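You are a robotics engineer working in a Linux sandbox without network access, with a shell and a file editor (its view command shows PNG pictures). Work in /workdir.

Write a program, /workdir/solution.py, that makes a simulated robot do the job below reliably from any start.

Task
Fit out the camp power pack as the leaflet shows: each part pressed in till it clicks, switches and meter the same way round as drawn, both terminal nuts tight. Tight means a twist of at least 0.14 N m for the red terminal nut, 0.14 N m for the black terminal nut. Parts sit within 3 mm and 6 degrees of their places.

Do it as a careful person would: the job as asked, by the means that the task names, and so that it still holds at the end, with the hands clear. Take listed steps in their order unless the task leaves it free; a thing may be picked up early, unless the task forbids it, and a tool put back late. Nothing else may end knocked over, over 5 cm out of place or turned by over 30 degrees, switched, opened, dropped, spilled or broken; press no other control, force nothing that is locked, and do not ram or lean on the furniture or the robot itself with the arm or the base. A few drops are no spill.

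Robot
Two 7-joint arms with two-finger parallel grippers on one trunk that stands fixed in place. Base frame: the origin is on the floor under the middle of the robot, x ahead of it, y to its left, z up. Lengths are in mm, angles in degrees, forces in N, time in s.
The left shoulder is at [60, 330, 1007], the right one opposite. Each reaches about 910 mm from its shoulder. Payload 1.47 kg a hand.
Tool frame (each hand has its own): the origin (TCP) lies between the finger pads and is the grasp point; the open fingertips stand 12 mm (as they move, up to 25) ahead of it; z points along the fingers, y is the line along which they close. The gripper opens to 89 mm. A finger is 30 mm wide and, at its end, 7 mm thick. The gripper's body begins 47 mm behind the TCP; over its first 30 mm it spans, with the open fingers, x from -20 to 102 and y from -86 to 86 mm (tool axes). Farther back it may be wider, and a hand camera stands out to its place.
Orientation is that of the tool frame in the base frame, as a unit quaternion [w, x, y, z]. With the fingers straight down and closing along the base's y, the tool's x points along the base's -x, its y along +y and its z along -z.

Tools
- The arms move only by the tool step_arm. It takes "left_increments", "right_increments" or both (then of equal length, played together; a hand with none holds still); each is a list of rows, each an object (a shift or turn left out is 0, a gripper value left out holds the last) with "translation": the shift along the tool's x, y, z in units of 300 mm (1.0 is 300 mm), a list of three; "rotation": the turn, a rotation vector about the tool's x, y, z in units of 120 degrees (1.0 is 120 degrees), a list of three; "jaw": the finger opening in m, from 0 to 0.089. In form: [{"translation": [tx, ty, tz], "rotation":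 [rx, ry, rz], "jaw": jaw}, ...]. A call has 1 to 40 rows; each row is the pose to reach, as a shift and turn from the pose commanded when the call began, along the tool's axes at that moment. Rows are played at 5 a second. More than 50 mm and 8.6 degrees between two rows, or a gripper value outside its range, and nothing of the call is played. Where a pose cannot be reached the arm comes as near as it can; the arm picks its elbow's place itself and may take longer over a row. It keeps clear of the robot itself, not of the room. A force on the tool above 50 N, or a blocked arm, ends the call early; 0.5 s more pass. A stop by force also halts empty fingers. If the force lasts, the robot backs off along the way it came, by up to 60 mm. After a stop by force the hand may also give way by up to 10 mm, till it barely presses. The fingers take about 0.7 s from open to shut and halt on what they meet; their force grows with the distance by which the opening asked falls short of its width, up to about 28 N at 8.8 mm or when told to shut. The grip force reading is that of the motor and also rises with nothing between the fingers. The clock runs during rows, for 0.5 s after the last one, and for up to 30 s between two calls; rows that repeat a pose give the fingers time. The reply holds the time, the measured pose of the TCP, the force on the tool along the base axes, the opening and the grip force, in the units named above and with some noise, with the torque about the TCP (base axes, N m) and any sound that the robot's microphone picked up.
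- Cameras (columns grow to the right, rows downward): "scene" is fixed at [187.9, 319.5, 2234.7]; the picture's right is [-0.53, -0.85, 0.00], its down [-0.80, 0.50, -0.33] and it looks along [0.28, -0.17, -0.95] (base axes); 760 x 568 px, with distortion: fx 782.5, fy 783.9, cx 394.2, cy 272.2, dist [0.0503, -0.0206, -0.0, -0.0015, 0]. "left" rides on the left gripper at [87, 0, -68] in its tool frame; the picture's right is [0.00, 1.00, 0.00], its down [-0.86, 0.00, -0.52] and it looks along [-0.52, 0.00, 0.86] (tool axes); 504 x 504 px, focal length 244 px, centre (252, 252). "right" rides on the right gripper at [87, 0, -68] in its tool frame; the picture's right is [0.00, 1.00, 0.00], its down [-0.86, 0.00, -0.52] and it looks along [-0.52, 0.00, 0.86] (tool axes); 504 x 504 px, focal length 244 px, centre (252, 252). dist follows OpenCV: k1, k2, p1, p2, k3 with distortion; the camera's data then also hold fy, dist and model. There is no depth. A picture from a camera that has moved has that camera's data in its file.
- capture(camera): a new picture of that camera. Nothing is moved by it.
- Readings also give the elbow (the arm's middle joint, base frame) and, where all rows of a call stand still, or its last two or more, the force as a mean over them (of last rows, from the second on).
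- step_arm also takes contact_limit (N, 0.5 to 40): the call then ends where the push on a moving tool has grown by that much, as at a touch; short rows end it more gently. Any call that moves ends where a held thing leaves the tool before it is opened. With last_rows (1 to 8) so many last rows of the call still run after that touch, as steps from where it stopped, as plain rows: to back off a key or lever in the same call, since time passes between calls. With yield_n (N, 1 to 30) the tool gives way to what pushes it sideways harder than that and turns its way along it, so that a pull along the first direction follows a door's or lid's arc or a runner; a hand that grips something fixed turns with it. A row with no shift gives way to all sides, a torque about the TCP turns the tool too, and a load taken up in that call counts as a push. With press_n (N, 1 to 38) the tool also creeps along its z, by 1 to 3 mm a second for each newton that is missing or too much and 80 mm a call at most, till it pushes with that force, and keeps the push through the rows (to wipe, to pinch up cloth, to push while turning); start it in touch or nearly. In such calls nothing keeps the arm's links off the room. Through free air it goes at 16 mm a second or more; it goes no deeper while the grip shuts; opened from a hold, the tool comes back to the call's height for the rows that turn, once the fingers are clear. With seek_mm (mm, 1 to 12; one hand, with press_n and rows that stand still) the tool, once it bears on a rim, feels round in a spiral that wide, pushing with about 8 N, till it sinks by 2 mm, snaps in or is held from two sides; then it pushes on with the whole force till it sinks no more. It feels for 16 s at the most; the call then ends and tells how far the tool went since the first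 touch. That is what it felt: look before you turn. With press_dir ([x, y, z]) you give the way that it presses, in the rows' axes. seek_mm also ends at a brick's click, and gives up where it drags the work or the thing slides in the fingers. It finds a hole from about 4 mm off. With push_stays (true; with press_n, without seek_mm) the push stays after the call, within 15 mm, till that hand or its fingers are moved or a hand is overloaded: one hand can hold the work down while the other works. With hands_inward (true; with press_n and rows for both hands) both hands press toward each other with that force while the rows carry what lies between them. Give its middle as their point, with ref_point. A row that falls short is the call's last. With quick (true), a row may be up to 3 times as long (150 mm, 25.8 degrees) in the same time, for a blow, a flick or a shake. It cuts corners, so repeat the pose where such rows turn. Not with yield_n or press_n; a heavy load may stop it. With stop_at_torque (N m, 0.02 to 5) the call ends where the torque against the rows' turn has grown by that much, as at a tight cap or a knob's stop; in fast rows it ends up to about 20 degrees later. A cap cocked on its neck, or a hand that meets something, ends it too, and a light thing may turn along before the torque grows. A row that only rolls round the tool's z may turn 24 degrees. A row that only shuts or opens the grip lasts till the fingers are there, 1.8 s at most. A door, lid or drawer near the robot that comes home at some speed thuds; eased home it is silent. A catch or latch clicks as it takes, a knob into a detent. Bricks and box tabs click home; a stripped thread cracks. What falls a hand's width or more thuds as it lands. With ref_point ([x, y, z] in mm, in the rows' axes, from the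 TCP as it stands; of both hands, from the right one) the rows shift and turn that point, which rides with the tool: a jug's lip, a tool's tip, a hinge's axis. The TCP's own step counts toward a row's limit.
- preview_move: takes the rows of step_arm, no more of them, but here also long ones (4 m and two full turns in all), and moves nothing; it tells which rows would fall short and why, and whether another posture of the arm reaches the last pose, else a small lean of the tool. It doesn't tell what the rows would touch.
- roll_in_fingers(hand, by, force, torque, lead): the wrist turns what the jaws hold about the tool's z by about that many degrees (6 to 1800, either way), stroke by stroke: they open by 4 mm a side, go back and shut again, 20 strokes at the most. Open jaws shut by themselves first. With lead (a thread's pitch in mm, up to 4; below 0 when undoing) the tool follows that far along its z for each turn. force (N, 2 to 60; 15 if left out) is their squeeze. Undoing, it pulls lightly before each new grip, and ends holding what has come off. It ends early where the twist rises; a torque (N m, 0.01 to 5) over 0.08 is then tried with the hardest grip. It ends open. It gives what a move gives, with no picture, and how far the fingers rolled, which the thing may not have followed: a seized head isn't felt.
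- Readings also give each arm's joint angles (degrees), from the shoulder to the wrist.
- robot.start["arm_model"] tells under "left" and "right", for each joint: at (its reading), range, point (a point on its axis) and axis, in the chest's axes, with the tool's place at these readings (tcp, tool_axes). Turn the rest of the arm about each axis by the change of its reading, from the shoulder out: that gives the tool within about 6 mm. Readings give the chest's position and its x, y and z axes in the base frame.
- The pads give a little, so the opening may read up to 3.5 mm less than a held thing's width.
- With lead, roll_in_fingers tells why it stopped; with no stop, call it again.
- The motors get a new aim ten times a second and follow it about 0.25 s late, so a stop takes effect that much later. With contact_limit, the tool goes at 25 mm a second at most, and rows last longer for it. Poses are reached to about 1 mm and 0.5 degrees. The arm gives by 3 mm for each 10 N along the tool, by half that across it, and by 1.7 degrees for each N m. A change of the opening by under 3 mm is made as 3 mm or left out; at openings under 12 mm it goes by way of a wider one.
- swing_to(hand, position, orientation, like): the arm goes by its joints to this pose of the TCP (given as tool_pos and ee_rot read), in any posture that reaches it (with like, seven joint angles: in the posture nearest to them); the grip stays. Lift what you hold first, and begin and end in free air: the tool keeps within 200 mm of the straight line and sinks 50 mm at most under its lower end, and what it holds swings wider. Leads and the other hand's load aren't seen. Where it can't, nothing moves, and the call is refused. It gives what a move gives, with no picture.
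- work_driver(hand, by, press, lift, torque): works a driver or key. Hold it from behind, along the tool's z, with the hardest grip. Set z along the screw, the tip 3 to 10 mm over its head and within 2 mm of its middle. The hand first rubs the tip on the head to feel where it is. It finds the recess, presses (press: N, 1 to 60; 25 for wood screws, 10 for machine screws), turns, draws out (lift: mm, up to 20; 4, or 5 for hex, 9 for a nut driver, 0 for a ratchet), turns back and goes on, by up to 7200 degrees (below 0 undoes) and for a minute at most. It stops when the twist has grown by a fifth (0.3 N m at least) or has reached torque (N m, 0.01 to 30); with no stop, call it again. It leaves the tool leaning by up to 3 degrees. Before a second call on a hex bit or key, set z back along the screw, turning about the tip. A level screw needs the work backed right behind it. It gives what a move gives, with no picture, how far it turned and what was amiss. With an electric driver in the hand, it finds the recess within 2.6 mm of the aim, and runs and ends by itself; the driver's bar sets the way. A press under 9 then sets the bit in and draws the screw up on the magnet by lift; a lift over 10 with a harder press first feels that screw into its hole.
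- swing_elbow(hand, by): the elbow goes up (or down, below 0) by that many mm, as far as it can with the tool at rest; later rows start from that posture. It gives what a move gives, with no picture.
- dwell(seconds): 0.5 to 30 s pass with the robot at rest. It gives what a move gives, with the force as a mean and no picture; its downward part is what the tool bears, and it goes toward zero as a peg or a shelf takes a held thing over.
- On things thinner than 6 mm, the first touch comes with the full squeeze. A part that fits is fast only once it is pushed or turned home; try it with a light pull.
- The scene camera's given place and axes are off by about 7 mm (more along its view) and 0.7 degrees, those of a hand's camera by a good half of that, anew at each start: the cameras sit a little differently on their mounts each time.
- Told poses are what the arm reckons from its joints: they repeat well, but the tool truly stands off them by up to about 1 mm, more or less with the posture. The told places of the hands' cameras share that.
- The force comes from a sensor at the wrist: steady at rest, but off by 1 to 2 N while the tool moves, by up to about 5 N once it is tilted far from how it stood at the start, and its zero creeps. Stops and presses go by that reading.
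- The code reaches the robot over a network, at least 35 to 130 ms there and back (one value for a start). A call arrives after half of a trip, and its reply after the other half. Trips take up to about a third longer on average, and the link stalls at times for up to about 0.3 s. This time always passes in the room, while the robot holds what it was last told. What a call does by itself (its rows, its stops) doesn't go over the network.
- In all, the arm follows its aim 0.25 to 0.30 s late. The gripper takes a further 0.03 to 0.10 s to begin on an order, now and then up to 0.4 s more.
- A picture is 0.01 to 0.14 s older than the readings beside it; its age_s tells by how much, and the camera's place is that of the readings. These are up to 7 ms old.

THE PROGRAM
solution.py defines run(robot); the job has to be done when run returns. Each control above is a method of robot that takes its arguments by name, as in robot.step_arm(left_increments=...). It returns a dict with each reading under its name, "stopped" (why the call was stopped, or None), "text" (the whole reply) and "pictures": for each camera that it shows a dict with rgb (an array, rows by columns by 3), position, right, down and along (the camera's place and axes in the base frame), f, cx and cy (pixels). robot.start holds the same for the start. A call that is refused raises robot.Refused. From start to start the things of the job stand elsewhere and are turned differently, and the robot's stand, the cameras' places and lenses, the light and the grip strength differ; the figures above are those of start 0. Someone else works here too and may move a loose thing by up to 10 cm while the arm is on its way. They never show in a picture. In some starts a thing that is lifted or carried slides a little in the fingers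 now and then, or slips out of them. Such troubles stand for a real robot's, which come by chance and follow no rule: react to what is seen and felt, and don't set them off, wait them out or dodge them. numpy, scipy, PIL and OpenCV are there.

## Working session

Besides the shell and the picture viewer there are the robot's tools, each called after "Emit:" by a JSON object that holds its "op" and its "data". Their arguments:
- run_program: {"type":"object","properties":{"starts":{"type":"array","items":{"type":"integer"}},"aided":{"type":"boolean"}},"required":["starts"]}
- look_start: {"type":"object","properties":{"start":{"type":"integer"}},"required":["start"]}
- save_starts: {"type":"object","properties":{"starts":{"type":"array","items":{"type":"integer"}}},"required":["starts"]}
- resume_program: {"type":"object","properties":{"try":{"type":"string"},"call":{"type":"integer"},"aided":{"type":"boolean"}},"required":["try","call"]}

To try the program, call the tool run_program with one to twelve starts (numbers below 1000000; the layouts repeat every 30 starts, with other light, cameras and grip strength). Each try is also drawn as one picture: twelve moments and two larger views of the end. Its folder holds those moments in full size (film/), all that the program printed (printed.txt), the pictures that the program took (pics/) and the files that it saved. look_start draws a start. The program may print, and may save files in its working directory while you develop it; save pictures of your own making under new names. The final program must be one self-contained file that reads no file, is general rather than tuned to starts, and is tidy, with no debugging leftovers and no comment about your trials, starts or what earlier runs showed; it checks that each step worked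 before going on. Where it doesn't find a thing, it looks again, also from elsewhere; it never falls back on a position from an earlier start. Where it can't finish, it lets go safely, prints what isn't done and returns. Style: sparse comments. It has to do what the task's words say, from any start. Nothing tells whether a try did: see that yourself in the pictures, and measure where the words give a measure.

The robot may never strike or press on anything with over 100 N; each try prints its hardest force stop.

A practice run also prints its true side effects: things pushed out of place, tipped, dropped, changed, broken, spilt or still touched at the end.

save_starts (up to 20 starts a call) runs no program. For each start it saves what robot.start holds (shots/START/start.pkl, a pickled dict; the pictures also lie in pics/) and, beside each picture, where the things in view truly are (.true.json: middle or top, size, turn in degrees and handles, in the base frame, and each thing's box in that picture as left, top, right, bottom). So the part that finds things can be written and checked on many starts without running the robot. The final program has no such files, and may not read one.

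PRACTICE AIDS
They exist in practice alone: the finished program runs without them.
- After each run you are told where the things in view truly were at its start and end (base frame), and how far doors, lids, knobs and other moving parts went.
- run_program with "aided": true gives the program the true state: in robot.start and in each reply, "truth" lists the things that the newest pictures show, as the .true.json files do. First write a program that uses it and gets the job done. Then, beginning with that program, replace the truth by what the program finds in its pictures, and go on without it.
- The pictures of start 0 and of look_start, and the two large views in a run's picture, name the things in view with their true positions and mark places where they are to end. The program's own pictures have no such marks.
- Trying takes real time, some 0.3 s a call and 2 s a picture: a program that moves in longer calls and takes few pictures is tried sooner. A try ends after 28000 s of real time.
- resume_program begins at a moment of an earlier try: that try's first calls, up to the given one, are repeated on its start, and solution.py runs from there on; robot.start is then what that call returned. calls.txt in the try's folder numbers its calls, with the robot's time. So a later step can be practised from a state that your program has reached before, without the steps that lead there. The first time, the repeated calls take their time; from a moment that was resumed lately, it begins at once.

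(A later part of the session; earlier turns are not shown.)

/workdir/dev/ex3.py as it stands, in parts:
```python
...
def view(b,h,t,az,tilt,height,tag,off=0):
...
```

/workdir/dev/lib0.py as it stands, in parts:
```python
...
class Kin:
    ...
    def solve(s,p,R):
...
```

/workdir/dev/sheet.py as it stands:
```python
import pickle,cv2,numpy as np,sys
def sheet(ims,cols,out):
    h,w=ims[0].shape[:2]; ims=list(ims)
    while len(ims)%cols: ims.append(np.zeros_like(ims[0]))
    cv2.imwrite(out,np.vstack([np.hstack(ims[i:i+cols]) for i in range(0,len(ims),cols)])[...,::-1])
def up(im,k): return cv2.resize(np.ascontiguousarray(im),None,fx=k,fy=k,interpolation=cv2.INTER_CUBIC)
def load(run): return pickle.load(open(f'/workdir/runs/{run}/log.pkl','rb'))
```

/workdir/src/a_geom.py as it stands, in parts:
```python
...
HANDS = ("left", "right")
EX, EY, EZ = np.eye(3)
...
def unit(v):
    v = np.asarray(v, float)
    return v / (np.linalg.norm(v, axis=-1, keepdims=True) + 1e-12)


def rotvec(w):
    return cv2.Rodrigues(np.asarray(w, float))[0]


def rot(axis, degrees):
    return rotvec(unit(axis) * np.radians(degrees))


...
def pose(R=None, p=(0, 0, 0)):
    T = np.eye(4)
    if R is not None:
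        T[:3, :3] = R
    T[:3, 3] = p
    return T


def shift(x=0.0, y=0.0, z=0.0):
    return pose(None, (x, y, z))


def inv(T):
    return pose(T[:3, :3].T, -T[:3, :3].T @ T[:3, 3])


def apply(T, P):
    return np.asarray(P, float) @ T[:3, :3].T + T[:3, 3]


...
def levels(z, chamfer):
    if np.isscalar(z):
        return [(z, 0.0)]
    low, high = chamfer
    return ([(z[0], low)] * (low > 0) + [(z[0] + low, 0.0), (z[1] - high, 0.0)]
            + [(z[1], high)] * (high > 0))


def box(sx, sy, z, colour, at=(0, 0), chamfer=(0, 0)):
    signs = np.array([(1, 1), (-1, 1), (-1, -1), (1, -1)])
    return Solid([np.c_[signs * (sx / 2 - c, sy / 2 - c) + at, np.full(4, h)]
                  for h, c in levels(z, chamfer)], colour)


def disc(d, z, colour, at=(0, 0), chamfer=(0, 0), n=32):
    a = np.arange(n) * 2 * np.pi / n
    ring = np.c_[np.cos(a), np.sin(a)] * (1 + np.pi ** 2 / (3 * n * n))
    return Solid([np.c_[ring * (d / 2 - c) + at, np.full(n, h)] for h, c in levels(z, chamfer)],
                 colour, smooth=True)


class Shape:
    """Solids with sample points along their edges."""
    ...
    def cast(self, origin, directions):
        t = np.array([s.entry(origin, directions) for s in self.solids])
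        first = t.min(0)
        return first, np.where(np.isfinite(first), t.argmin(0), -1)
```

View /tmp/a.png

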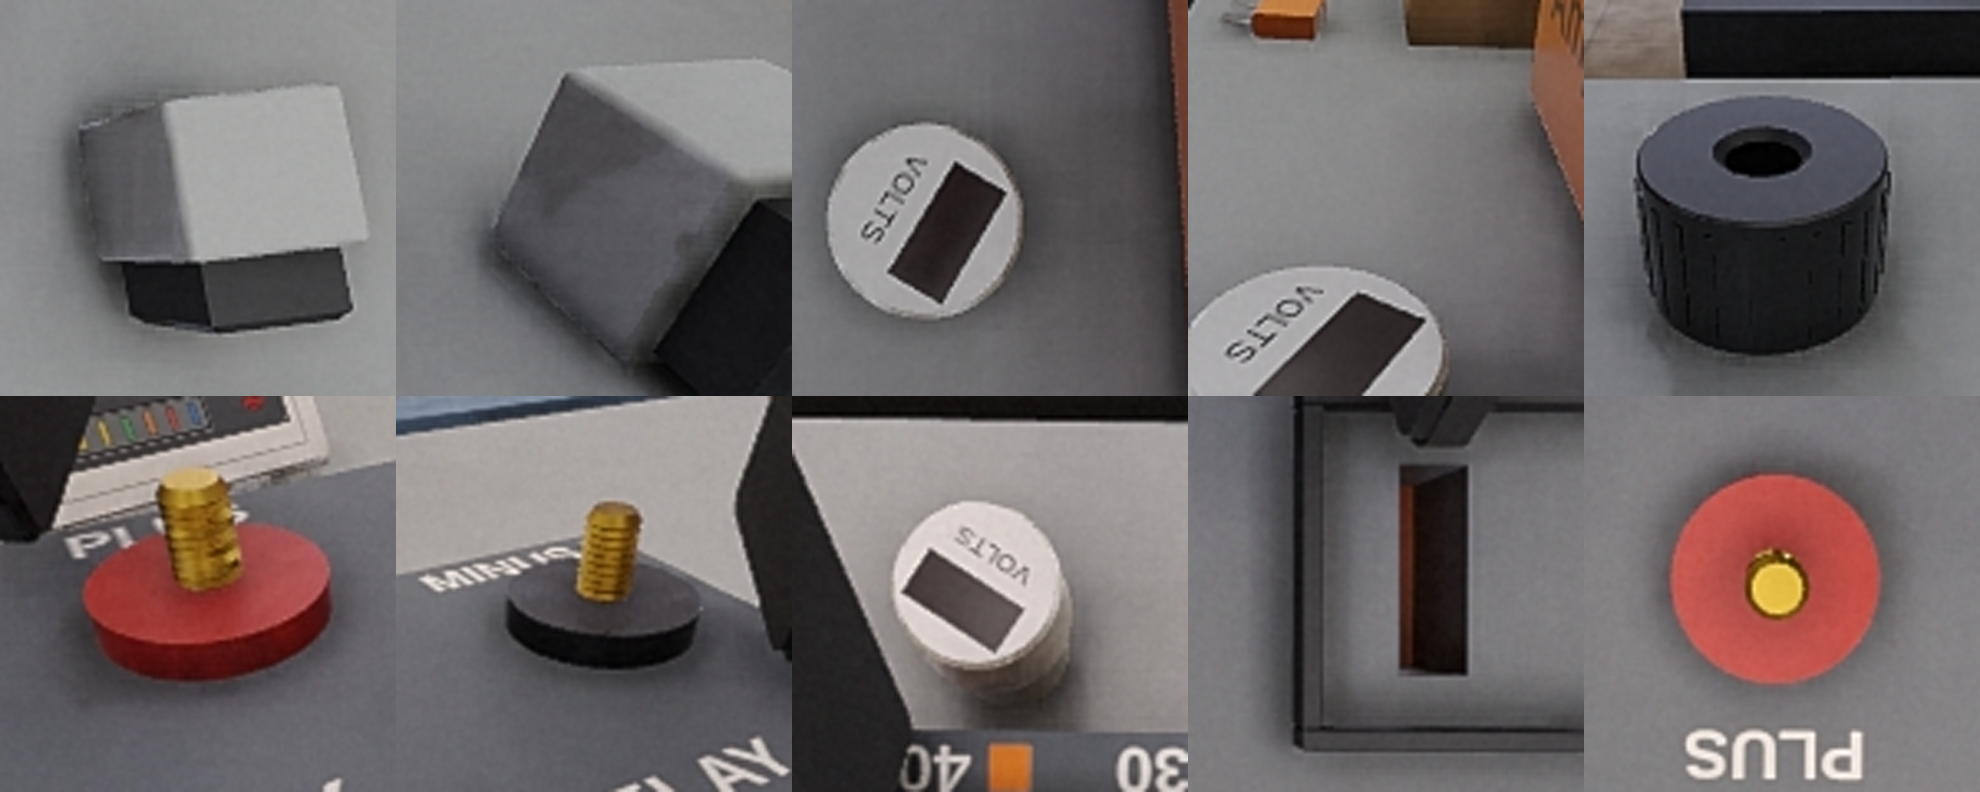

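```bash
cd /workdir/src; cat > c_view.py <<'E'


# ---------------------------------------------------------------- pictures

class Camera:
    """What has been learnt about one hand camera."""

    def __init__(self):
        self.offset = np.zeros(6)
        self.grey = None


class View:
    """One picture, with colours scaled so that the table is 1."""

    def __init__(self, picture, camera, tool=None, opening=89.0):
        self.camera, self.tool, self.opening = camera, tool, opening
        self.rgb = picture["rgb"]
        self.f, self.centre = picture["f"], np.array([picture["cx"], picture["cy"]])
        u, _, vt = np.linalg.svd(np.column_stack([picture["right"], picture["down"], picture["along"]]))
        self.told = pose(u @ vt, picture["position"])
        self.size = np.array(self.rgb.shape[1::-1])
        self.nudge = np.zeros(3)
        self.update()

    def placed(self, offset, nudge):
        return shift(*nudge) @ self.told @ pose(rotvec(offset[3:]), offset[:3])

    def update(self):
        self.pose = self.placed(self.camera.offset, self.nudge)
        self.eye = self.pose[:3, 3]
        grey = self.camera.grey if self.camera.grey is not None else np.median(self.rgb, (0, 1))
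        self.image = cv2.GaussianBlur((self.rgb / grey).astype(np.float32), (0, 0), 0.6)

    def project(self, P, T=None):
        T = self.pose if T is None else T
        local = (P - T[:3, 3]) @ T[:3, :3]
        return local[..., :2] / np.maximum(local[..., 2:], 1e-3) * self.f + self.centre - 0.5

    def rays(self, uv):
        flat = (np.asarray(uv, float) + 0.5 - self.centre) / self.f
        return np.concatenate([flat, np.ones_like(flat[..., :1])], -1) @ self.pose[:3, :3].T

    def on_plane(self, uv, z):
        d = self.rays(uv)
        return self.eye + d * ((z - self.eye[2]) / np.minimum(d[..., 2:], -1e-3))

    def inside(self, uv, margin=2):
        return np.all((uv >= margin) & (uv <= self.size - 1 - margin), axis=-1)

    def read(self, uv, image=None, method=cv2.INTER_LINEAR):
        uv = np.asarray(uv, np.float32)
        return cv2.remap(self.image if image is None else image, uv[..., 0], uv[..., 1], method,
                         borderMode=cv2.BORDER_REPLICATE)

    def hull(self, P):
        if np.any((P - self.eye) @ self.pose[:3, 2] < 3):
            P = P - np.outer(np.minimum((P - self.eye) @ self.pose[:3, 2] - 3, 0), self.pose[:3, 2])
        return cv2.convexHull(np.clip(self.project(P), -3000, 3000).astype(np.float32))[:, 0]

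    def mask(self, bodies, grow=0):
        """Pixels covered by convex bodies, each given by its points."""
        out = np.zeros(self.rgb.shape[:2], np.uint8)
        for P in bodies:
            if np.any((P - self.eye) @ self.pose[:3, 2] > 3):
                cv2.fillConvexPoly(out, np.round(self.hull(P) * 16).astype(np.int32), 1, shift=4)
        if grow:
            out = cv2.dilate(out, cv2.getStructuringElement(cv2.MORPH_ELLIPSE, (2 * grow + 1,) * 2))
        return out > 0


class Outline:
    """The edges of a shape that a view should show, and the colour step expected across each."""

    def __init__(self, view, shape, T, paint, blockers=(), hidden=None, ground="table"):
        eye = apply(inv(T), view.eye)
        sight = shape.sample - eye
        facing = np.einsum("nij,nj->ni", shape.faces, unit(sight)) < -0.03
        rim = facing[:, 0] != facing[:, 1]
        flat = np.array([s.flat for s in shape.solids])[shape.owner]
        keep = np.where(flat, facing[:, 1], rim | (facing.all(1) & shape.sharp))
        P = apply(T, shape.sample)
        uv = view.project(P)
        keep &= view.inside(uv, 4) & ((P - view.eye) @ view.pose[:3, 2] > 20)
        if hidden is not None:
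            px = np.clip(np.round(uv).astype(int), 0, view.size - 1)
            keep &= ~hidden[px[:, 1], px[:, 0]]
        i = np.flatnonzero(keep)
        reach = np.linalg.norm(sight[i], axis=1)
        i = i[shape.cast(eye, sight[i])[0] > 1 - 0.3 / reach]
        for other, where in blockers:
            start = apply(inv(where), view.eye)
            i = i[other.cast(start, apply(inv(where), P[i]) - start)[0] > 0.995]
        along = view.project(P[i] + shape.tangent[i] @ T[:3, :3].T * 0.2) - uv[i]
        long_enough = np.linalg.norm(along, axis=1) > 0.06 * view.f / np.linalg.norm(sight[i], axis=1)
        i, along = i[long_enough], unit(along[long_enough])
        self.view, self.index, self.points = view, i, shape.sample[i]
        self.uv, self.normal = uv[i], np.c_[along[:, 1], -along[:, 0]]
        palette = np.array([COLOURS[paint.get(s.colour, s.colour)] for s in shape.solids] + [COLOURS[ground]])
        sides = []
        for sign in (1, -1):
            d = view.rays(self.uv + sign * 1.3 * self.normal)
            t, hit = shape.cast(eye, d @ T[:3, :3])
            colour = palette[hit]
            for other, where in blockers:
                behind = other.cast(apply(inv(where), view.eye), d @ where[:3, :3])[0] < t
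                colour[behind] = COLOURS[other.solids[0].colour]
            sides.append(colour)
        self.step = sides[0] - sides[1]
        self.contrast = np.linalg.norm(self.step, axis=1)

    def search(self, reach):
        """Finds each edge across its line; returns the image points and their weights."""
        s = np.arange(-reach - 0.5, reach + 0.6, 0.25)
        values = self.view.read(self.uv[:, None] + self.normal[:, None] * s[:, None], method=cv2.INTER_CUBIC)
        slope = values[:, 4:] - values[:, :-4]
        s = s[2:-2]
        known = self.contrast > 0.3
        strength = np.where(known[:, None], np.einsum("nsc,nc->ns", slope, unit(self.step)),
                            np.linalg.norm(slope, axis=2))
        best = (strength * np.exp(-0.35 * (s / reach) ** 2)).argmax(1)
        rows = np.arange(len(best))
        for _ in range(3):
            best = np.clip(best, 1, len(s) - 2)
            best += np.sign(strength[rows, best + 1] - strength[rows, best - 1]).astype(int) * (
                np.maximum(strength[rows, best + 1], strength[rows, best - 1]) > strength[rows, best])
        peak = (best > 0) & (best < len(s) - 1)
        best = np.clip(best, 1, len(s) - 2)
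        a, b, c = (strength[rows, best + k] for k in (-1, 0, 1))
        self.offset = s[best] + 0.25 * np.clip(0.5 * (a - c) / np.minimum(a - 2 * b + c, -1e-6), -1, 1)
        self.weight = peak * np.clip((b - 0.025) / 0.12, 0, 1) * np.where(known, 1.0, 0.5)
        self.found = self.uv + self.normal * self.offset[:, None]
        return self

    def error(self, T, camera=None):
        return ((self.view.project(apply(T, self.points), camera) - self.found) * self.normal).sum(1)

    def support(self):
        """Share of the expected edges that the picture shows in their place."""
        if len(self.uv) < 8:
            return 0.0
        self.search(2.0)
        full = np.where(self.contrast > 0.3, 1.0, 0.25)
        hit = np.minimum(self.weight * 2.5, 1) * np.exp(-(self.offset / 0.9) ** 2)
        return float((hit * full).sum() / full.sum())


def refine(outlines, shape, T, sigma, reaches=(4, 3, 2, 1.5), axes=None):
    """Moves a pose until the shape's edges meet those in the pictures.

    `outlines(T)` gives the outlines at a pose; `sigma` is the doubt about the given pose,
    in mm along and degrees about `axes` through the shape's middle.
    """
    frame = pose(np.eye(3) if axes is None else axes, apply(T, shape.middle))
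    local = inv(frame) @ T
    sigma = np.asarray(sigma, float)

    def moved(x):
        return frame @ pose(rotvec(np.radians(x[3:])), x[:3]) @ local

    x = np.zeros(6)
    for reach in reaches:
        lines = [o.search(reach) for o in outlines(moved(x)) if len(o.uv) >= 4]
        if not lines:
            break
        weight = np.concatenate([o.weight for o in lines])

        def errors(x):
            return np.concatenate([o.error(moved(x)) for o in lines])

        J = np.column_stack([(errors(x + d) - errors(x)) / 0.02 for d in np.eye(6) * 0.02])
        for scale in np.linspace(reach * 0.5, max(0.35, reach * 0.22), 4):
            r = errors(x)
            w = weight / (1 + (r / scale) ** 2) ** 2 / 0.8 ** 2
            H = J.T @ (J * w[:, None]) + np.diag(sigma ** -2)
            x = x - np.linalg.solve(H, J.T @ (w * r) + x / sigma ** 2)
    return moved(x)
E
cd ../dev; cat > dims.py <<'E'
import sys
from sheet import *
from scipy.optimize import least_squares
exec(open('../src/a_geom.py').read()); exec(open('../src/c_view.py').read())
COLOURS={k:np.array(v) for k,v in dict(table=(1,1,1),black=(.33,.33,.35),red=(1.25,.42,.38),green=(.4,.9,.5),blue=(.5,.72,1.1),yellow=(1.4,1.25,.4),white=(1.4,1.4,1.4),grey=(1.1,1.1,1.1),wood=(1.15,.97,.7),hole=(.4,.3,.25),face=(.85,.85,.9),brass=(1.3,1.1,.35),clear=(.95,1,1.05)).items()}
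L=load('006_start1'); x,G=pickle.load(open('/tmp/cal2.pkl','rb'))
cams={h:Camera() for h in HANDS}; cams['left'].offset=x[4:10]; cams['right'].offset=x[10:16]
for c in cams.values(): c.grey=np.array([144,143,142.])
def V(i,LL=None): 
    t,c,p,last=(LL or L)[i]; return View(p,cams[c])
def draw(v,shape,T,k=3,half=60,paint={}):
    o=Outline(v,shape,T,paint); c=np.clip(v.project(apply(T,shape.middle)).round().astype(int),half,504-half)
    im=up(v.rgb[c[1]-half:c[1]+half,c[0]-half:c[0]+half],k).copy()
    for p in o.uv: cv2.circle(im,tuple(np.round(((p-c+half+.5)*k-.5)*16).astype(int)),12,(0,255,255),-1,cv2.LINE_AA,4)
    return cv2.resize(im[::-1,::-1],(360,360),interpolation=cv2.INTER_AREA)
def fitdims(name,build,d0,views,T,sigma,reaches=(8,6,4,3,2,1.5),fixed=(),half=60,hid=None,ground='table'):
    vs=[V(i) for i in views]; keys=[k for k in d0 if k not in fixed]; d=dict(d0)
    hm=np.zeros((504,504),bool); hm[295:,:172]=1; hm[295:,332:]=1; hm[465:]=1
    if hid is False: hm=None
    sh=Shape(build(**d)); T=refine(lambda T:[Outline(v,sh,T,{},hidden=hm,ground=ground) for v in vs],sh,T,sigma,reaches)
    for reach in (4,3,2,1.5,1.5):
        sh=Shape(build(**d)); os_=[Outline(v,sh,T,{},hidden=hm,ground=ground).search(reach) for v in vs]
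        fr=pose(None,apply(T,sh.middle))
        def mv(p): return fr@pose(rotvec(np.radians(p[3:6])),p[:3])@inv(fr)@T
        e=sh.edges; tt=np.linalg.norm(sh.sample-e[sh.edge,:3],axis=1)/np.linalg.norm(e[sh.edge,3:6]-e[sh.edge,:3],axis=1)
        def res(p):
            dd=dict(d); dd.update(zip(keys,p[6:6+len(keys)])); E=np.vstack([s.edges for s in build(**dd)]); S=E[sh.edge,:3]+(E[sh.edge,3:6]-E[sh.edge,:3])*tt[:,None]
            nud=p[6+len(keys):].reshape(-1,3); r=[]
            for o,nd in zip(os_,nud):
                q=((o.view.project(apply(mv(p),S[o.index])+nd)-o.found)*o.normal).sum(1); r.append(q/np.sqrt(1+(q/(.35*reach))**2)*np.sqrt(o.weight))
            return np.concatenate(r+[p[:6]/np.array(sigma)*.5,nud.ravel()/.25,(p[6:6+len(keys)]-[d0[k] for k in keys])/2])
        s=least_squares(res,np.r_[np.zeros(6),[d[k] for k in keys],np.zeros(3*len(vs))],max_nfev=10); T=mv(s.x); d.update(zip(keys,s.x[6:]))
    sh=Shape(build(**d))
    print(name,{k:round(float(v),2) for k,v in d.items()},'mid',apply(T,sh.middle).round(1),'zmin',apply(T,sh.points)[:,2].min().round(2),'R',T[:3,:3].round(3).T.tolist(),[round(Outline(v,sh,T,{},hidden=hm).support(),2) for v in vs])
    return [draw(v,sh,T,half=half) for v in vs]
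def lying(c,yaw,tilt,mid): R=rot(EZ,yaw)@rot(EY,tilt); return pose(R,np.array(c)-R@np.array(mid))
if __name__=='__main__':
  out=[]
  fuse=lambda t,w,h,b,c,bw,bo:[box(t,w,(b,h),'red',chamfer=(c,0)),box(.9,bw,(0,b),'white',(0,bo)),box(.9,bw,(0,b),'white',(0,-bo))]
  out+=fitdims('fuse',fuse,dict(t=9,w=29,h=34,b=12,c=1.5,bw=8,bo=8),[20,21,22],lying((391,191,744.5),78,90,(0,0,17)),[3,3,.5,1,1,5])
  sw=lambda a,b,h1,c,A,B,h2,r1,r2,h3,m1,m2,m3:[box(a,b,(0,h1),'black',chamfer=(c,0)),box(A,B,(h1,h2),'black'),box(r1,r2,(h2,h3),'green'),box(m1,m2,h3,'white',(0,m3))]
  for sgn in(1,-1):
    o=fitdims('switch',sw,dict(a=18,b=26,h1=16,c=1.2,A=24,B=32,h2=26,r1=17,r2=24,h3=29.5,m1=10,m2=3.5,m3=7.5*sgn),[23,24,25,26,27],lying((366,443,751),163,79,(0,0,15)),[3,3,.5,3,3,5])
  out+=o
  usb=lambda d1,h1,d2,h2,c,p1,p2,p3:[disc(d1,(0,h1),'blue',chamfer=(1.2,0)),disc(d2,(h1,h2),'blue',chamfer=(0,c)),box(p1,p2,h2,'black',(0,p3)),box(p1,p2,h2,'black',(0,-p3))]
  out+=fitdims('usb',usb,dict(d1=28,h1=16,d2=36,h2=29,c=1,p1=12,p2=4.5,p3=5),[42,43],pose(rot(EZ,68),(582,-478,740)),[3,3,.2,.1,.1,10])
  li=lambda d1,h1,d2,h2,c,r1,r2:[disc(d1,(0,h1),'black',chamfer=(1.2,0)),disc(d2,(h1,h2),'black',chamfer=(0,c)),disc(r1,h2,'white'),disc(r2,h2+.05,'black')]
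  out+=fitdims('lighter',li,dict(d1=28,h1=16,d2=36,h2=29,c=1,r1=23,r2=21),[41],pose(None,(283,-355,740)),[.5,.5,.2,.1,.1,.1])
  me=lambda d1,h1,d2,h2,c,p1,p2,p3:[disc(d1,(0,h1),'white',chamfer=(1.2,0)),disc(d2,(h1,h2),'white',chamfer=(0,c)),box(p1,p2,h2,'black',(0,p3))]
  out+=fitdims('meter',me,dict(d1=28,h1=16,d2=36,h2=29,c=1,p1=24,p2=11,p3=5),[44,7],pose(rot(EZ,-122),(250,-26,740)),[3,3,.2,.1,.1,10],fixed=('d1','h1','c'),hid=False)
  nut=lambda d,h,hole:[disc(d,(0,h),'black'),disc(hole,h,'hole')]
  out+=fitdims('nut',nut,dict(d=27,h=18,hole=11),[52],pose(None,(240,-443,740)),[5,5,.1,.1,.1,.1],reaches=(14,10,8,5,3))
  rel=lambda a,h1,c,A,h2:[box(a,a,(0,h1),'black',chamfer=(c,0)),box(A,A,(h1,h2),'grey')]
  out+=fitdims('relay',rel,dict(a=22,h1=12,c=1.2,A=28,h2=37),[50,51],lying((476,-354,754),186,90,(0,0,18.5)),[2,2,.3,.3,.3,3])
  sheet(out,5,'/tmp/a.png')
E
time python3 dims.py
```

```text
Traceback (most recent call last):
  File "/workdir/dev/dims.py", line 40, in <module>
    out+=fitdims('fuse',fuse,dict(t=9,w=29,h=34,b=12,c=1.5,bw=8,bo=8),[20,21,22],lying((391,191,744.5),78,90,(0,0,17)),[3,3,.5,1,1,5])
         ~~~~~~~^^^^^^^^^^^^^^^^^^^^^^^^^^^^^^^^^^^^^^^^^^^^^^^^^^^^^^^^^^^^^^^^^^^^^^^^^^^^^^^^^^^^^^^^^^^^^^^^^^^^^^^^^^^^^^^^^^^^^^
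  File "/workdir/dev/dims.py", line 32, in fitdims
    s=least_squares(res,np.r_[np.zeros(6),[d[k] for k in keys],np.zeros(3*len(vs))],max_nfev=10); T=mv(s.x); d.update(zip(keys,s.x[6:]))
  File "/workdir/dev/dims.py", line 27, in res
    dd=dict(d); dd.update(zip(keys,p[6:6+len(keys)])); E=np.vstack([s.edges for s in build(**dd)]); S=E[sh.edge,:3]+(E[sh.edge,3:6]-E[sh.edge,:3])*tt[:,None]
                                                                                     ~~~~~^^^^^^
  File "/workdir/dev/dims.py", line 39, in <lambda>
    fuse=lambda t,w,h,b,c,bw,bo:[box(t,w,(b,h),'red',chamfer=(c,0)),box(.9,bw,(0,b),'white',(0,bo)),box(.9,bw,(0,b),'white',(0,-bo))]
                                 ~~~^^^^^^^^^^^^^^^^^^^^^^^^^^^^^^^
  File "<string>", line 140, in box
  File "<string>", line 133, in levels
TypeError: can't multiply sequence by non-int of type 'numpy.bool'

real	0m0.593s
user	0m0.535s
sys	0m0.142s
```

View /tmp/a.png

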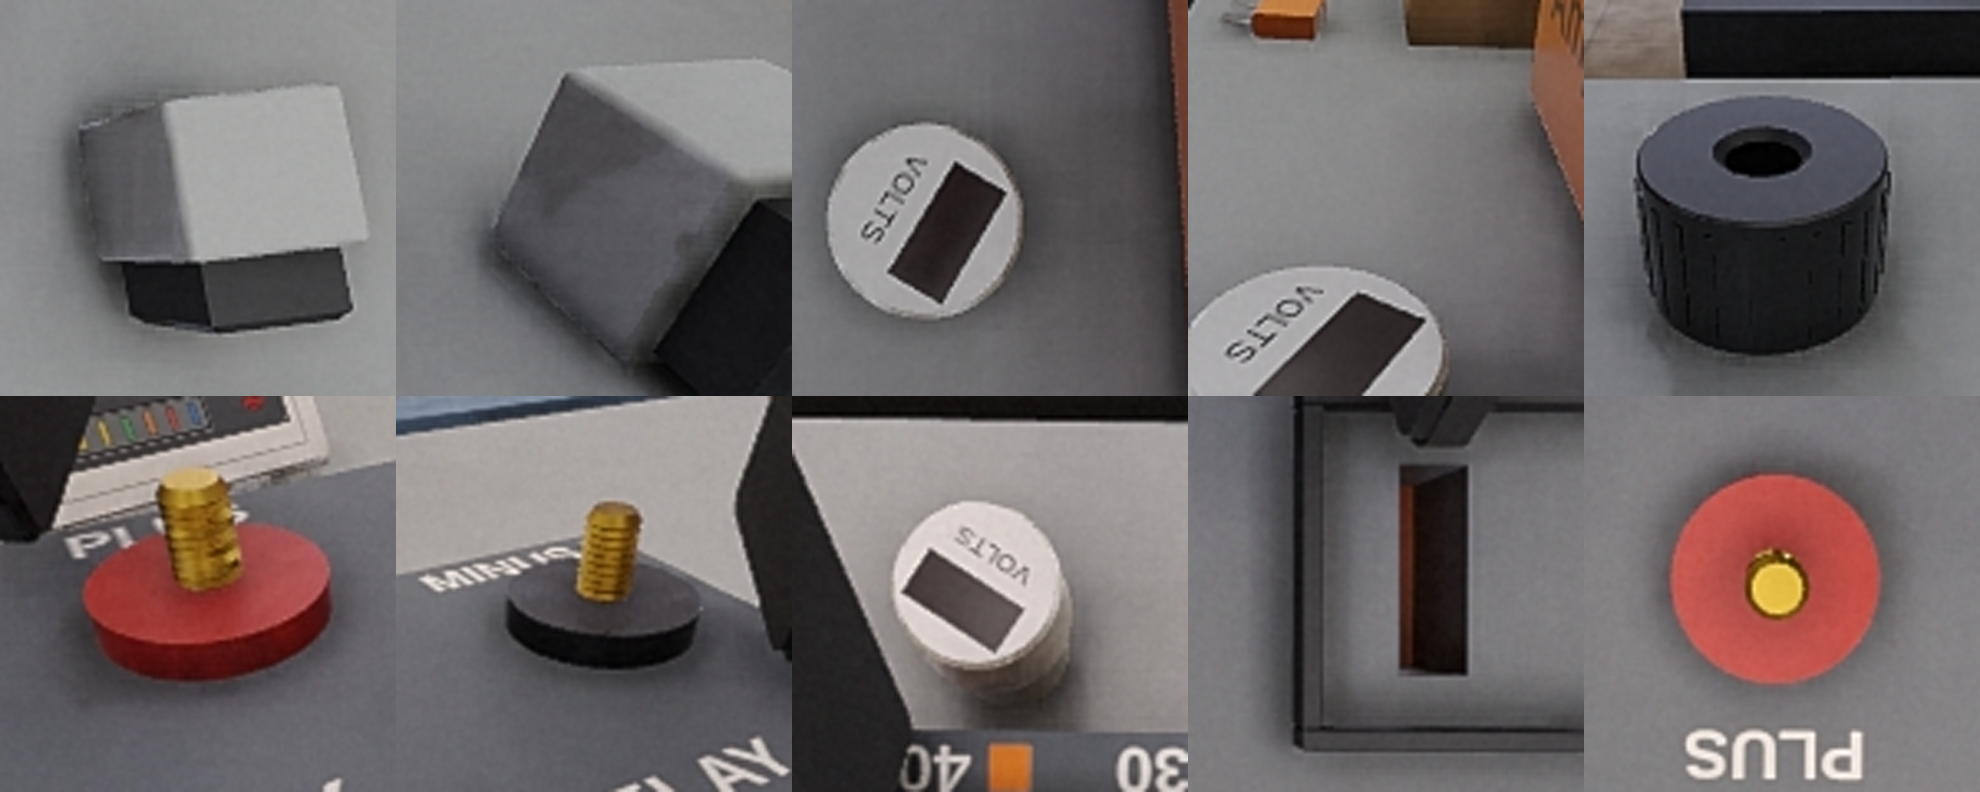

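```bash
cd /workdir/dev; python3 - <<'E'
s=open('../src/a_geom.py').read()
s=s.replace('''    return ([(z[0], low)] * (low > 0) + [(z[0] + low, 0.0), (z[1] - high, 0.0)]
            + [(z[1], high)] * (high > 0))''','''    steps = [(z[0], low), (z[0] + low, 0.0), (z[1] - high, 0.0), (z[1], high)]
    return steps[0 if low else 1:4 if high else 3]''')
open('../src/a_geom.py','w').write(s)
E
time python3 dims.py
```

```text
fuse {'t': 8.86, 'w': 28.71, 'h': 33.81, 'b': 12.02, 'c': 1.33, 'bw': 8.03, 'bo': 7.96} mid [390.5 190.7 745.4] zmin 740.86 R [[-0.003, 0.004, -1.0], [-0.978, 0.21, 0.004], [0.21, 0.978, 0.004]] [0.8, 0.63, 0.54]
switch {'a': 17.65, 'b': 26.01, 'h1': 16.54, 'c': 0.21, 'A': 23.06, 'B': 31.45, 'h2': 26.0, 'r1': 16.42, 'r2': 23.86, 'h3': 29.47, 'm1': 9.9, 'm2': 3.5, 'm3': 7.5} mid [364.8 442.6 752. ] zmin 740.54 R [[-0.182, 0.056, -0.982], [-0.287, -0.958, -0.002], [-0.941, 0.281, 0.19]] [0.45, 0.72, 0.78, 0.7, 0.63]
switch {'a': 17.67, 'b': 26.01, 'h1': 16.54, 'c': 0.21, 'A': 23.05, 'B': 31.46, 'h2': 26.0, 'r1': 16.4, 'r2': 23.85, 'h3': 29.48, 'm1': 9.84, 'm2': 3.3, 'm3': -7.55} mid [364.8 442.6 752. ] zmin 740.53 R [[-0.182, 0.056, -0.982], [-0.287, -0.958, -0.002], [-0.941, 0.281, 0.191]] [0.44, 0.72, 0.78, 0.7, 0.7]
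usb {'d1': 27.43, 'h1': 16.79, 'd2': 35.81, 'h2': 29.51, 'c': 0.04, 'p1': 11.58, 'p2': 3.78, 'p3': 5.06} mid [ 581.6 -478.5  754.3] zmin 739.48 R [[0.365, 0.931, 0.005], [-0.931, 0.365, -0.004], [-0.005, -0.003, 1.0]] [0.97, 0.66]
lighter {'d1': 27.76, 'h1': 16.69, 'd2': 35.96, 'h2': 29.19, 'c': 0.8, 'r1': 23.25, 'r2': 20.73} mid [ 283.  -355.5  754.8] zmin 740.09 R [[1.0, -0.0, 0.004], [0.0, 1.0, 0.001], [-0.004, -0.001, 1.0]] [0.8]
meter {'d1': 28.0, 'h1': 16.0, 'd2': 35.97, 'h2': 29.12, 'c': 1.0, 'p1': 23.69, 'p2': 11.19, 'p3': 4.7} mid [249.9 -26.3 755.6] zmin 741.0 R [[-0.535, -0.845, 0.002], [0.845, -0.535, -0.001], [0.001, 0.001, 1.0]] [0.72, 0.73]
nut {'d': 28.12, 'h': 17.64, 'hole': 11.14} mid [ 248.6 -444.1  748.9] zmin 740.06 R [[1.0, 0.0, 0.002], [-0.0, 1.0, -0.0], [-0.002, 0.0, 1.0]] [0.73]
relay {'a': 22.08, 'h1': 11.28, 'c': 0.04, 'A': 27.25, 'h2': 36.05} mid [ 476.  -353.9  753.9] zmin 740.04 R [[-0.005, 0.014, -1.0], [0.109, -0.994, -0.014], [-0.994, -0.109, 0.004]] [0.84, 0.49]
real	0m6.407s
user	0m9.706s
sys	0m0.064s
```

View /tmp/a.png

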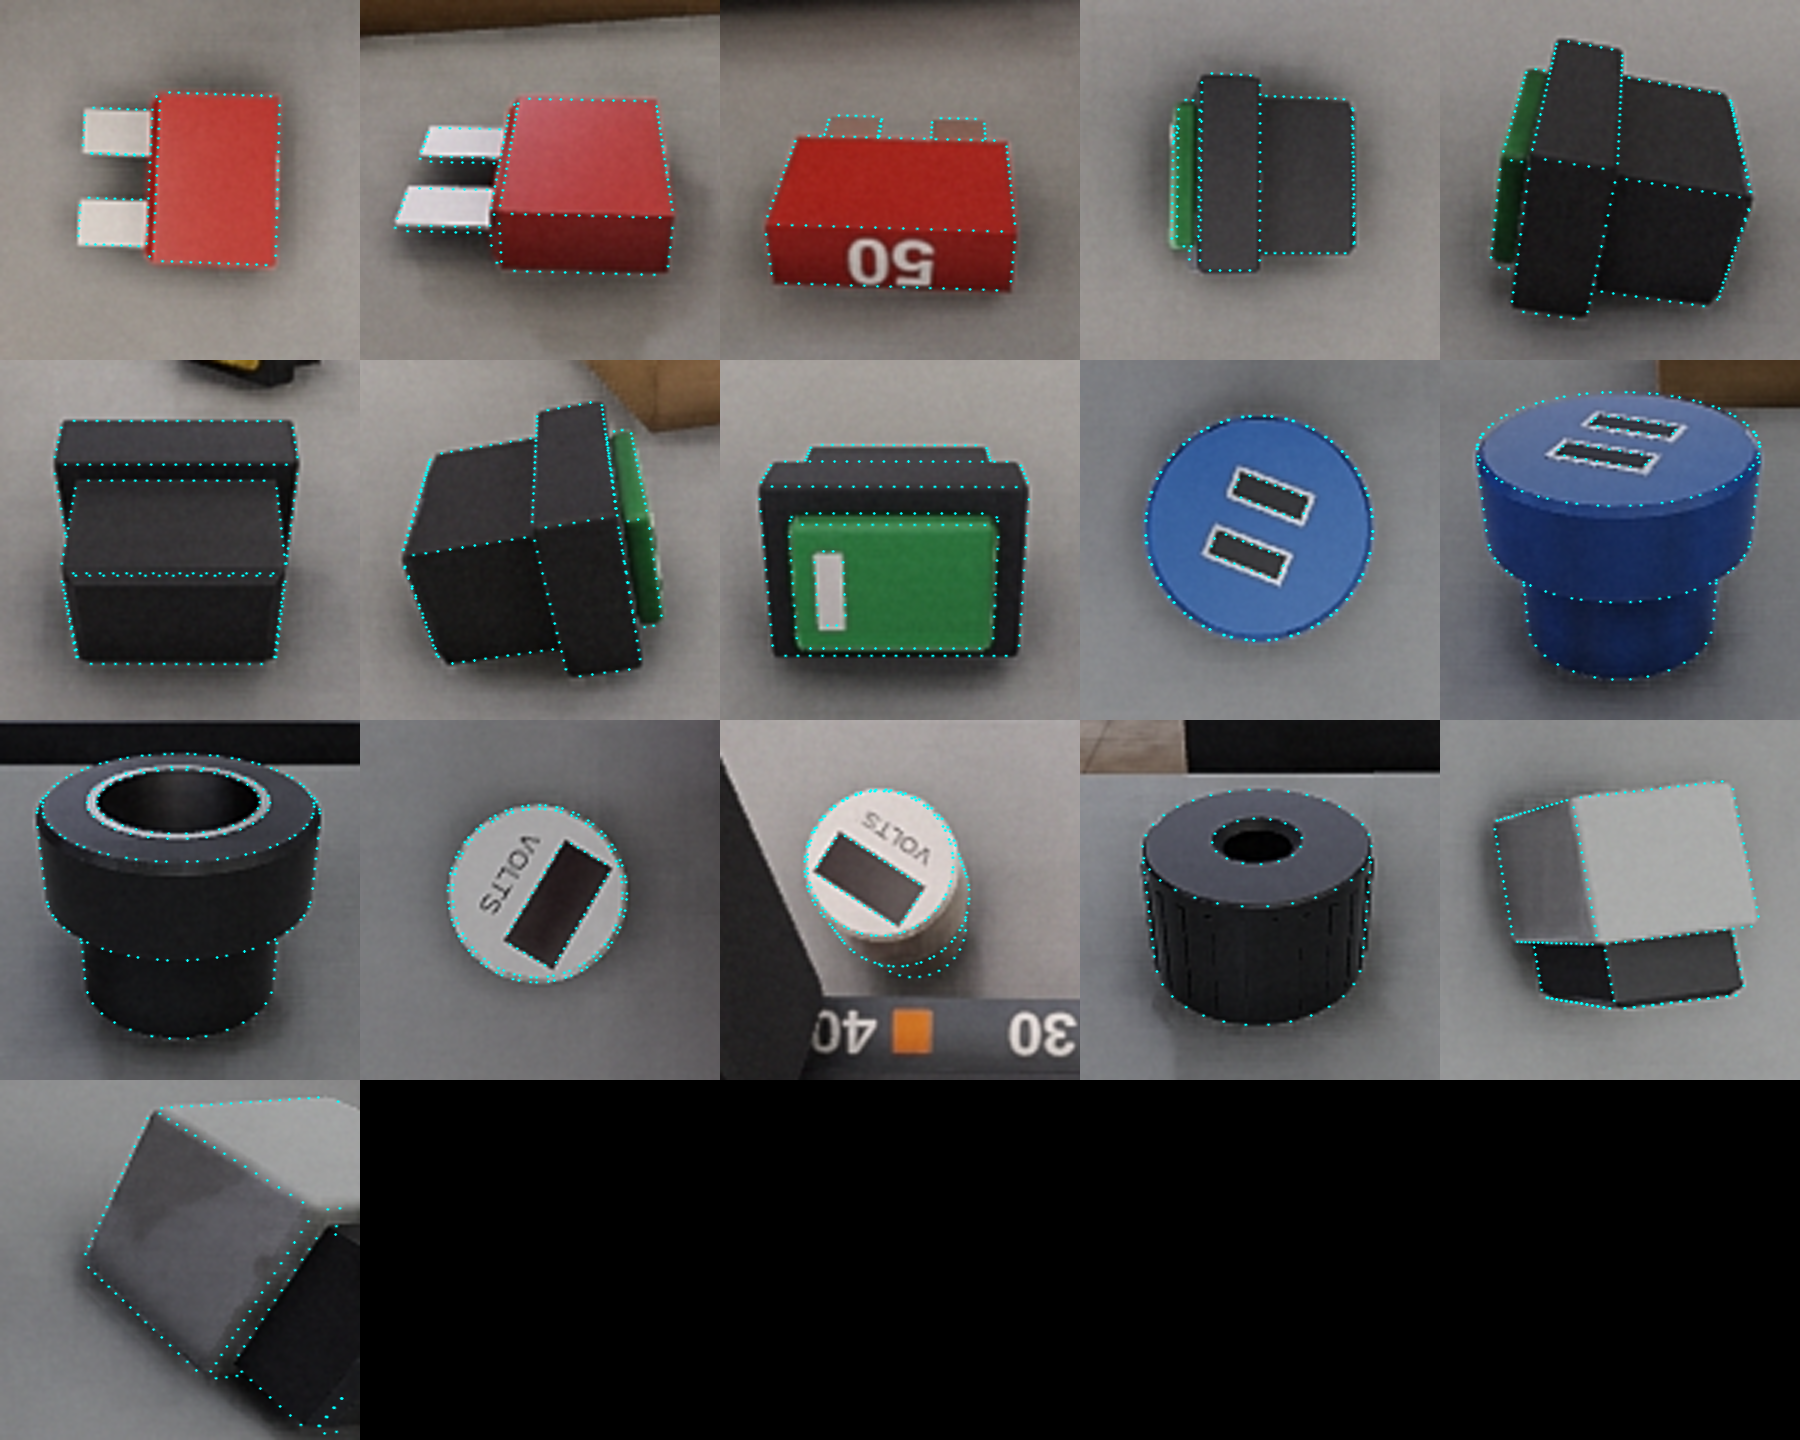

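```bash
cd /workdir/dev; cat > dims2.py <<'E'
from dims import *
out=[]
key=lambda d1,h1,c,d2,h2,w,t,h3:[disc(d1,(0,h1),'red',chamfer=(c,0)),disc(d2,(h1,h2),'red'),box(w,t,(h2,h3),'red')]
d0=dict(d1=14,h1=17,c=1.3,d2=24,h2=21,w=32,t=8,h3=39)
sh=Shape(key(**d0)); vs=[V(i) for i in (46,47,48,49)]; best=[]
c=vs[0].on_plane(np.array([[503-246,503-247.]]),750)[0]
for yaw in range(0,360,10):
  for tilt in(-105,-90,-75):
    R=rot(EZ,yaw)@rot(EX,tilt); T=pose(R,c-R@sh.middle)
    T=refine(lambda T:[Outline(v,sh,T,{}) for v in vs[:1]],sh,T,[3,3,.5,1,1,10],(8,5,3)); best.append((Outline(vs[0],sh,T,{}).support(),yaw,tilt,T))
best.sort(key=lambda b:-b[0]); print([b[:3] for b in best[:5]])
out+=fitdims('key',key,d0,[46,47,48,49],best[0][3],[3,3,3,10,10,10],reaches=(12,10,8,6,4,3,2))
blk=lambda a,b,h,d:[box(a,b,(0,h),'wood'),disc(d,h,'hole')]
out+=fitdims('block',blk,dict(a=50,b=50,h=24,d=16),[50,51],pose(None,(464,-446,740)),[5,5,.1,.1,.1,3],half=110,reaches=(12,10,8,6,4,3,2))
rack=lambda a,b,h,s1,s2,p:[box(a,b,(0,h),'wood')]+[box(s1,s2,h,'hole',((k-2.5)*p,0)) for k in range(6)]
out+=fitdims('rack',rack,dict(a=240,b=52,h=20,s1=11,s2=31,p=40),[35,36,2,11,0],pose(rot(EZ,-90),(296,282,740)),[5,5,.1,.1,.1,3],half=250,reaches=(12,10,8,6,4,3,2))
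cov=lambda a,b,h:[box(a,b,(0,h),'clear')]
out+=fitdims('cover',cov,dict(a=192,b=40,h=20),[32,33,34],pose(rot(EZ,-83),(459,238,740)),[5,5,.1,.1,.1,3],half=250,reaches=(12,10,8,6,4,3,2))
P=pose(rot(EZ,-90+np.degrees(x[3])),(x[0],x[1],x[2]))
def rim(x0,x1,y0,y1,t,h): return [box(x1-x0,t,(0,h),'black',((x0+x1)/2,y0+t/2)),box(x1-x0,t,(0,h),'black',((x0+x1)/2,y1-t/2)),box(t,y1-y0-2*t,(0,h),'black',(x0+t/2,(y0+y1)/2)),box(t,y1-y0-2*t,(0,h),'black',(x1-t/2,(y0+y1)/2))]
o=fitdims('rim',rim,dict(x0=-150,x1=45,y0=-87,y1=-37,t=3,h=7),[3,4,7,8,13,14,17,18,1,2],P,[.02,.02,.02,.01,.01,.01],reaches=(2,),half=250,ground='face'); out+=[o[0],o[2]]
def st(x0,x1,d,h,ds,hs): return [disc(d,(0,h),'red',(x0,68)),disc(d,(0,h),'black',(x1,68)),disc(ds,(h,hs),'brass',(x0,68),chamfer=(0,1)),disc(ds,(h,hs),'brass',(x1,68),chamfer=(0,1))]
o=fitdims('studs',st,dict(x0=75,x1=135,d=30,h=5,ds=8,hs=18),[4,6,9,14,16,19,1,2],P,[.02,.02,.02,.01,.01,.01],reaches=(2,),half=110,hid=False,ground='face'); out+=[o[0],o[2]]
sheet([o for o in out if True][:4]+out[4:9]+out[11:],5,'/tmp/a.png')
E
time python3 dims2.py
```

```text
[(0.37019040953147164, 70, -90), (0.3680111114756479, 60, -90), (0.35931568937449804, 50, -90), (0.3133732126441821, 40, -75), (0.3069364734877137, 250, -75)]
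key {'d1': 14.23, 'h1': 17.87, 'c': 1.96, 'd2': 25.03, 'h2': 19.74, 'w': 32.46, 't': 7.18, 'h3': 39.54} mid [ 505.9 -561.5  748.4] zmin 735.82 R [[0.505, 0.862, 0.051], [0.032, 0.041, -0.999], [-0.863, 0.506, -0.007]] [0.34, 0.07, 0.09, 0.08]
block {'a': 50.27, 'b': 50.11, 'h': 23.91, 'd': 16.25} mid [ 469.8 -444.9  751.7] zmin 739.63 R [[1.0, 0.001, 0.002], [-0.001, 1.0, 0.002], [-0.002, -0.002, 1.0]] [0.44, 0.88]Traceback (most recent call last):
  File "/workdir/dev/dims2.py", line 16, in <module>
    out+=fitdims('rack',rack,dict(a=240,b=52,h=20,s1=11,s2=31,p=40),[35,36,2,11,0],pose(rot(EZ,-90),(296,282,740)),[5,5,.1,.1,.1,3],half=250,reaches=(12,10,8,6,4,3,2))
         ~~~~~~~^^^^^^^^^^^^^^^^^^^^^^^^^^^^^^^^^^^^^^^^^^^^^^^^^^^^^^^^^^^^^^^^^^^^^^^^^^^^^^^^^^^^^^^^^^^^^^^^^^^^^^^^^^^^^^^^^^^^^^^^^^^^^^^^^^^^^^^^^^^^^^^^^^^^^^^
  File "/workdir/dev/dims.py", line 22, in fitdims
    sh=Shape(build(**d)); os_=[Outline(v,sh,T,{},hidden=hm,ground=ground).search(reach) for v in vs]
                               ~~~~~~~~~~~~~~~~~~~~~~~~~~~~~~~~~~~~~~~~~~~~~~~~~^^^^^^^
  File "<string>", line 115, in search
  File "<string>", line 53, in read
cv2.error: OpenCV(4.12.0) /io/opencv/modules/imgproc/src/imgwarp.cpp:1703: error: (-215:Assertion failed) !_map1.empty() in function 'remap'


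real	0m2.599s
user	0m3.666s
sys	0m0.084s
```

```bash
cd /workdir/dev; python3 - <<'E'
s=open('../src/c_view.py').read()
s=s.replace('''        uv = np.asarray(uv, np.float32)
        return cv2.remap(''','''        uv = np.asarray(uv, np.float32)
        if not uv.size:
            return np.zeros(uv.shape[:2] + (3,))
        return cv2.remap(''')
open('../src/c_view.py','w').write(s)
s=open('dims2.py').read()
i=s.index("key=lambda"); j=s.index("blk=lambda")
s=s[:i]+s[j:].replace("sheet([o for o in out if True][:4]+out[4:9]+out[11:],5,'/tmp/a.png')","sheet(out[2:4]+out[7:],3,'/tmp/a.png')")
s+='''
L5=load('005_start1'); g=[l for l in L5 if l[0]=='grip']
ims=[]
for i in (6,4,2,1):
    t,c,p,last=g[i]; v=View(p,cams['right']); q=last['left_ee_rot']; T=pose(Rotation.from_quat([*q[1:],q[0]]).as_matrix(),last['left_tool_pos'])
    k=2; n=(np.arange(520 if i!=1 else 520)+.5)/k-130; zz=(np.arange(560)+.5)/k-250
    if i==1: n=n*1.5; zz=zz*1.5-20
    A,B=np.meshgrid(n,zz); P=np.stack([A,0*A,B],-1) if i in(6,1) else np.stack([0*A,A,B],-1)
    im=v.read(v.project(apply(T,P)),v.rgb,cv2.INTER_CUBIC); im=(255*(im/255.)**.6).astype(np.uint8)
    for a in range(-180,181,20):
        j=np.abs(n-a).argmin(); im[::4,j]=(255,0,0); cv2.putText(im,str(a),(j-8,552),0,.3,(255,255,0))
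    for b in range(-380,31,20):
        j=np.abs(zz-b).argmin(); im[j,::4]=(255,0,0); cv2.putText(im,str(b),(0,j),0,.35,(255,255,0))
    ims.append(im); print(last['left_opening'])
sheet(ims,4,'/tmp/b.png')
'''
open('dims2.py','w').write(s)
E
python3 dims2.py
```

```text
block {'a': 50.27, 'b': 50.11, 'h': 23.91, 'd': 16.25} mid [ 469.8 -444.9  751.7] zmin 739.63 R [[1.0, 0.001, 0.002], [-0.001, 1.0, 0.002], [-0.002, -0.002, 1.0]] [0.44, 0.88]
rack {'a': 239.64, 'b': 55.55, 'h': 21.64, 's1': 10.81, 's2': 30.71, 'p': 39.79} mid [299.1 274.9 751.5] zmin 740.43 R [[0.001, -1.0, -0.002], [1.0, 0.001, -0.001], [0.001, -0.002, 1.0]] [0.79, 0.7, 0.52, 0.49, 0.0]
cover {'a': 192.93, 'b': 38.98, 'h': 20.67} mid [463.6 235.1 750.2] zmin 739.68 R [[0.108, -0.994, 0.001], [0.994, 0.108, -0.002], [0.001, 0.001, 1.0]] [0.5, 0.2, 0.3]
rim {'x0': -150.43, 'x1': 44.95, 'y0': -87.4, 'y1': -37.01, 't': 2.98, 'h': 4.26} mid [342.3   2.7 827.5] zmin 825.29 R [[0.001, -1.0, -0.0], [1.0, 0.001, 0.001], [-0.001, -0.0, 1.0]] [0.65, 0.7, 0.76, 0.59, 0.9, 0.8, 0.61, 0.78, 0.74, 0.69]
studs {'x0': 75.08, 'x1': 134.16, 'd': 28.13, 'h': 4.79, 'ds': 8.0, 'hs': 16.87} mid [ 472.7 -154.5  833.6] zmin 825.14 R [[0.001, -1.0, -0.0], [1.0, 0.001, -0.0], [0.0, -0.0, 1.0]] [0.56, 0.64, 0.64, 0.42, 0.58, 0.4, 0.77, 0.52]
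30.0
30.0
88.7
88.7
```

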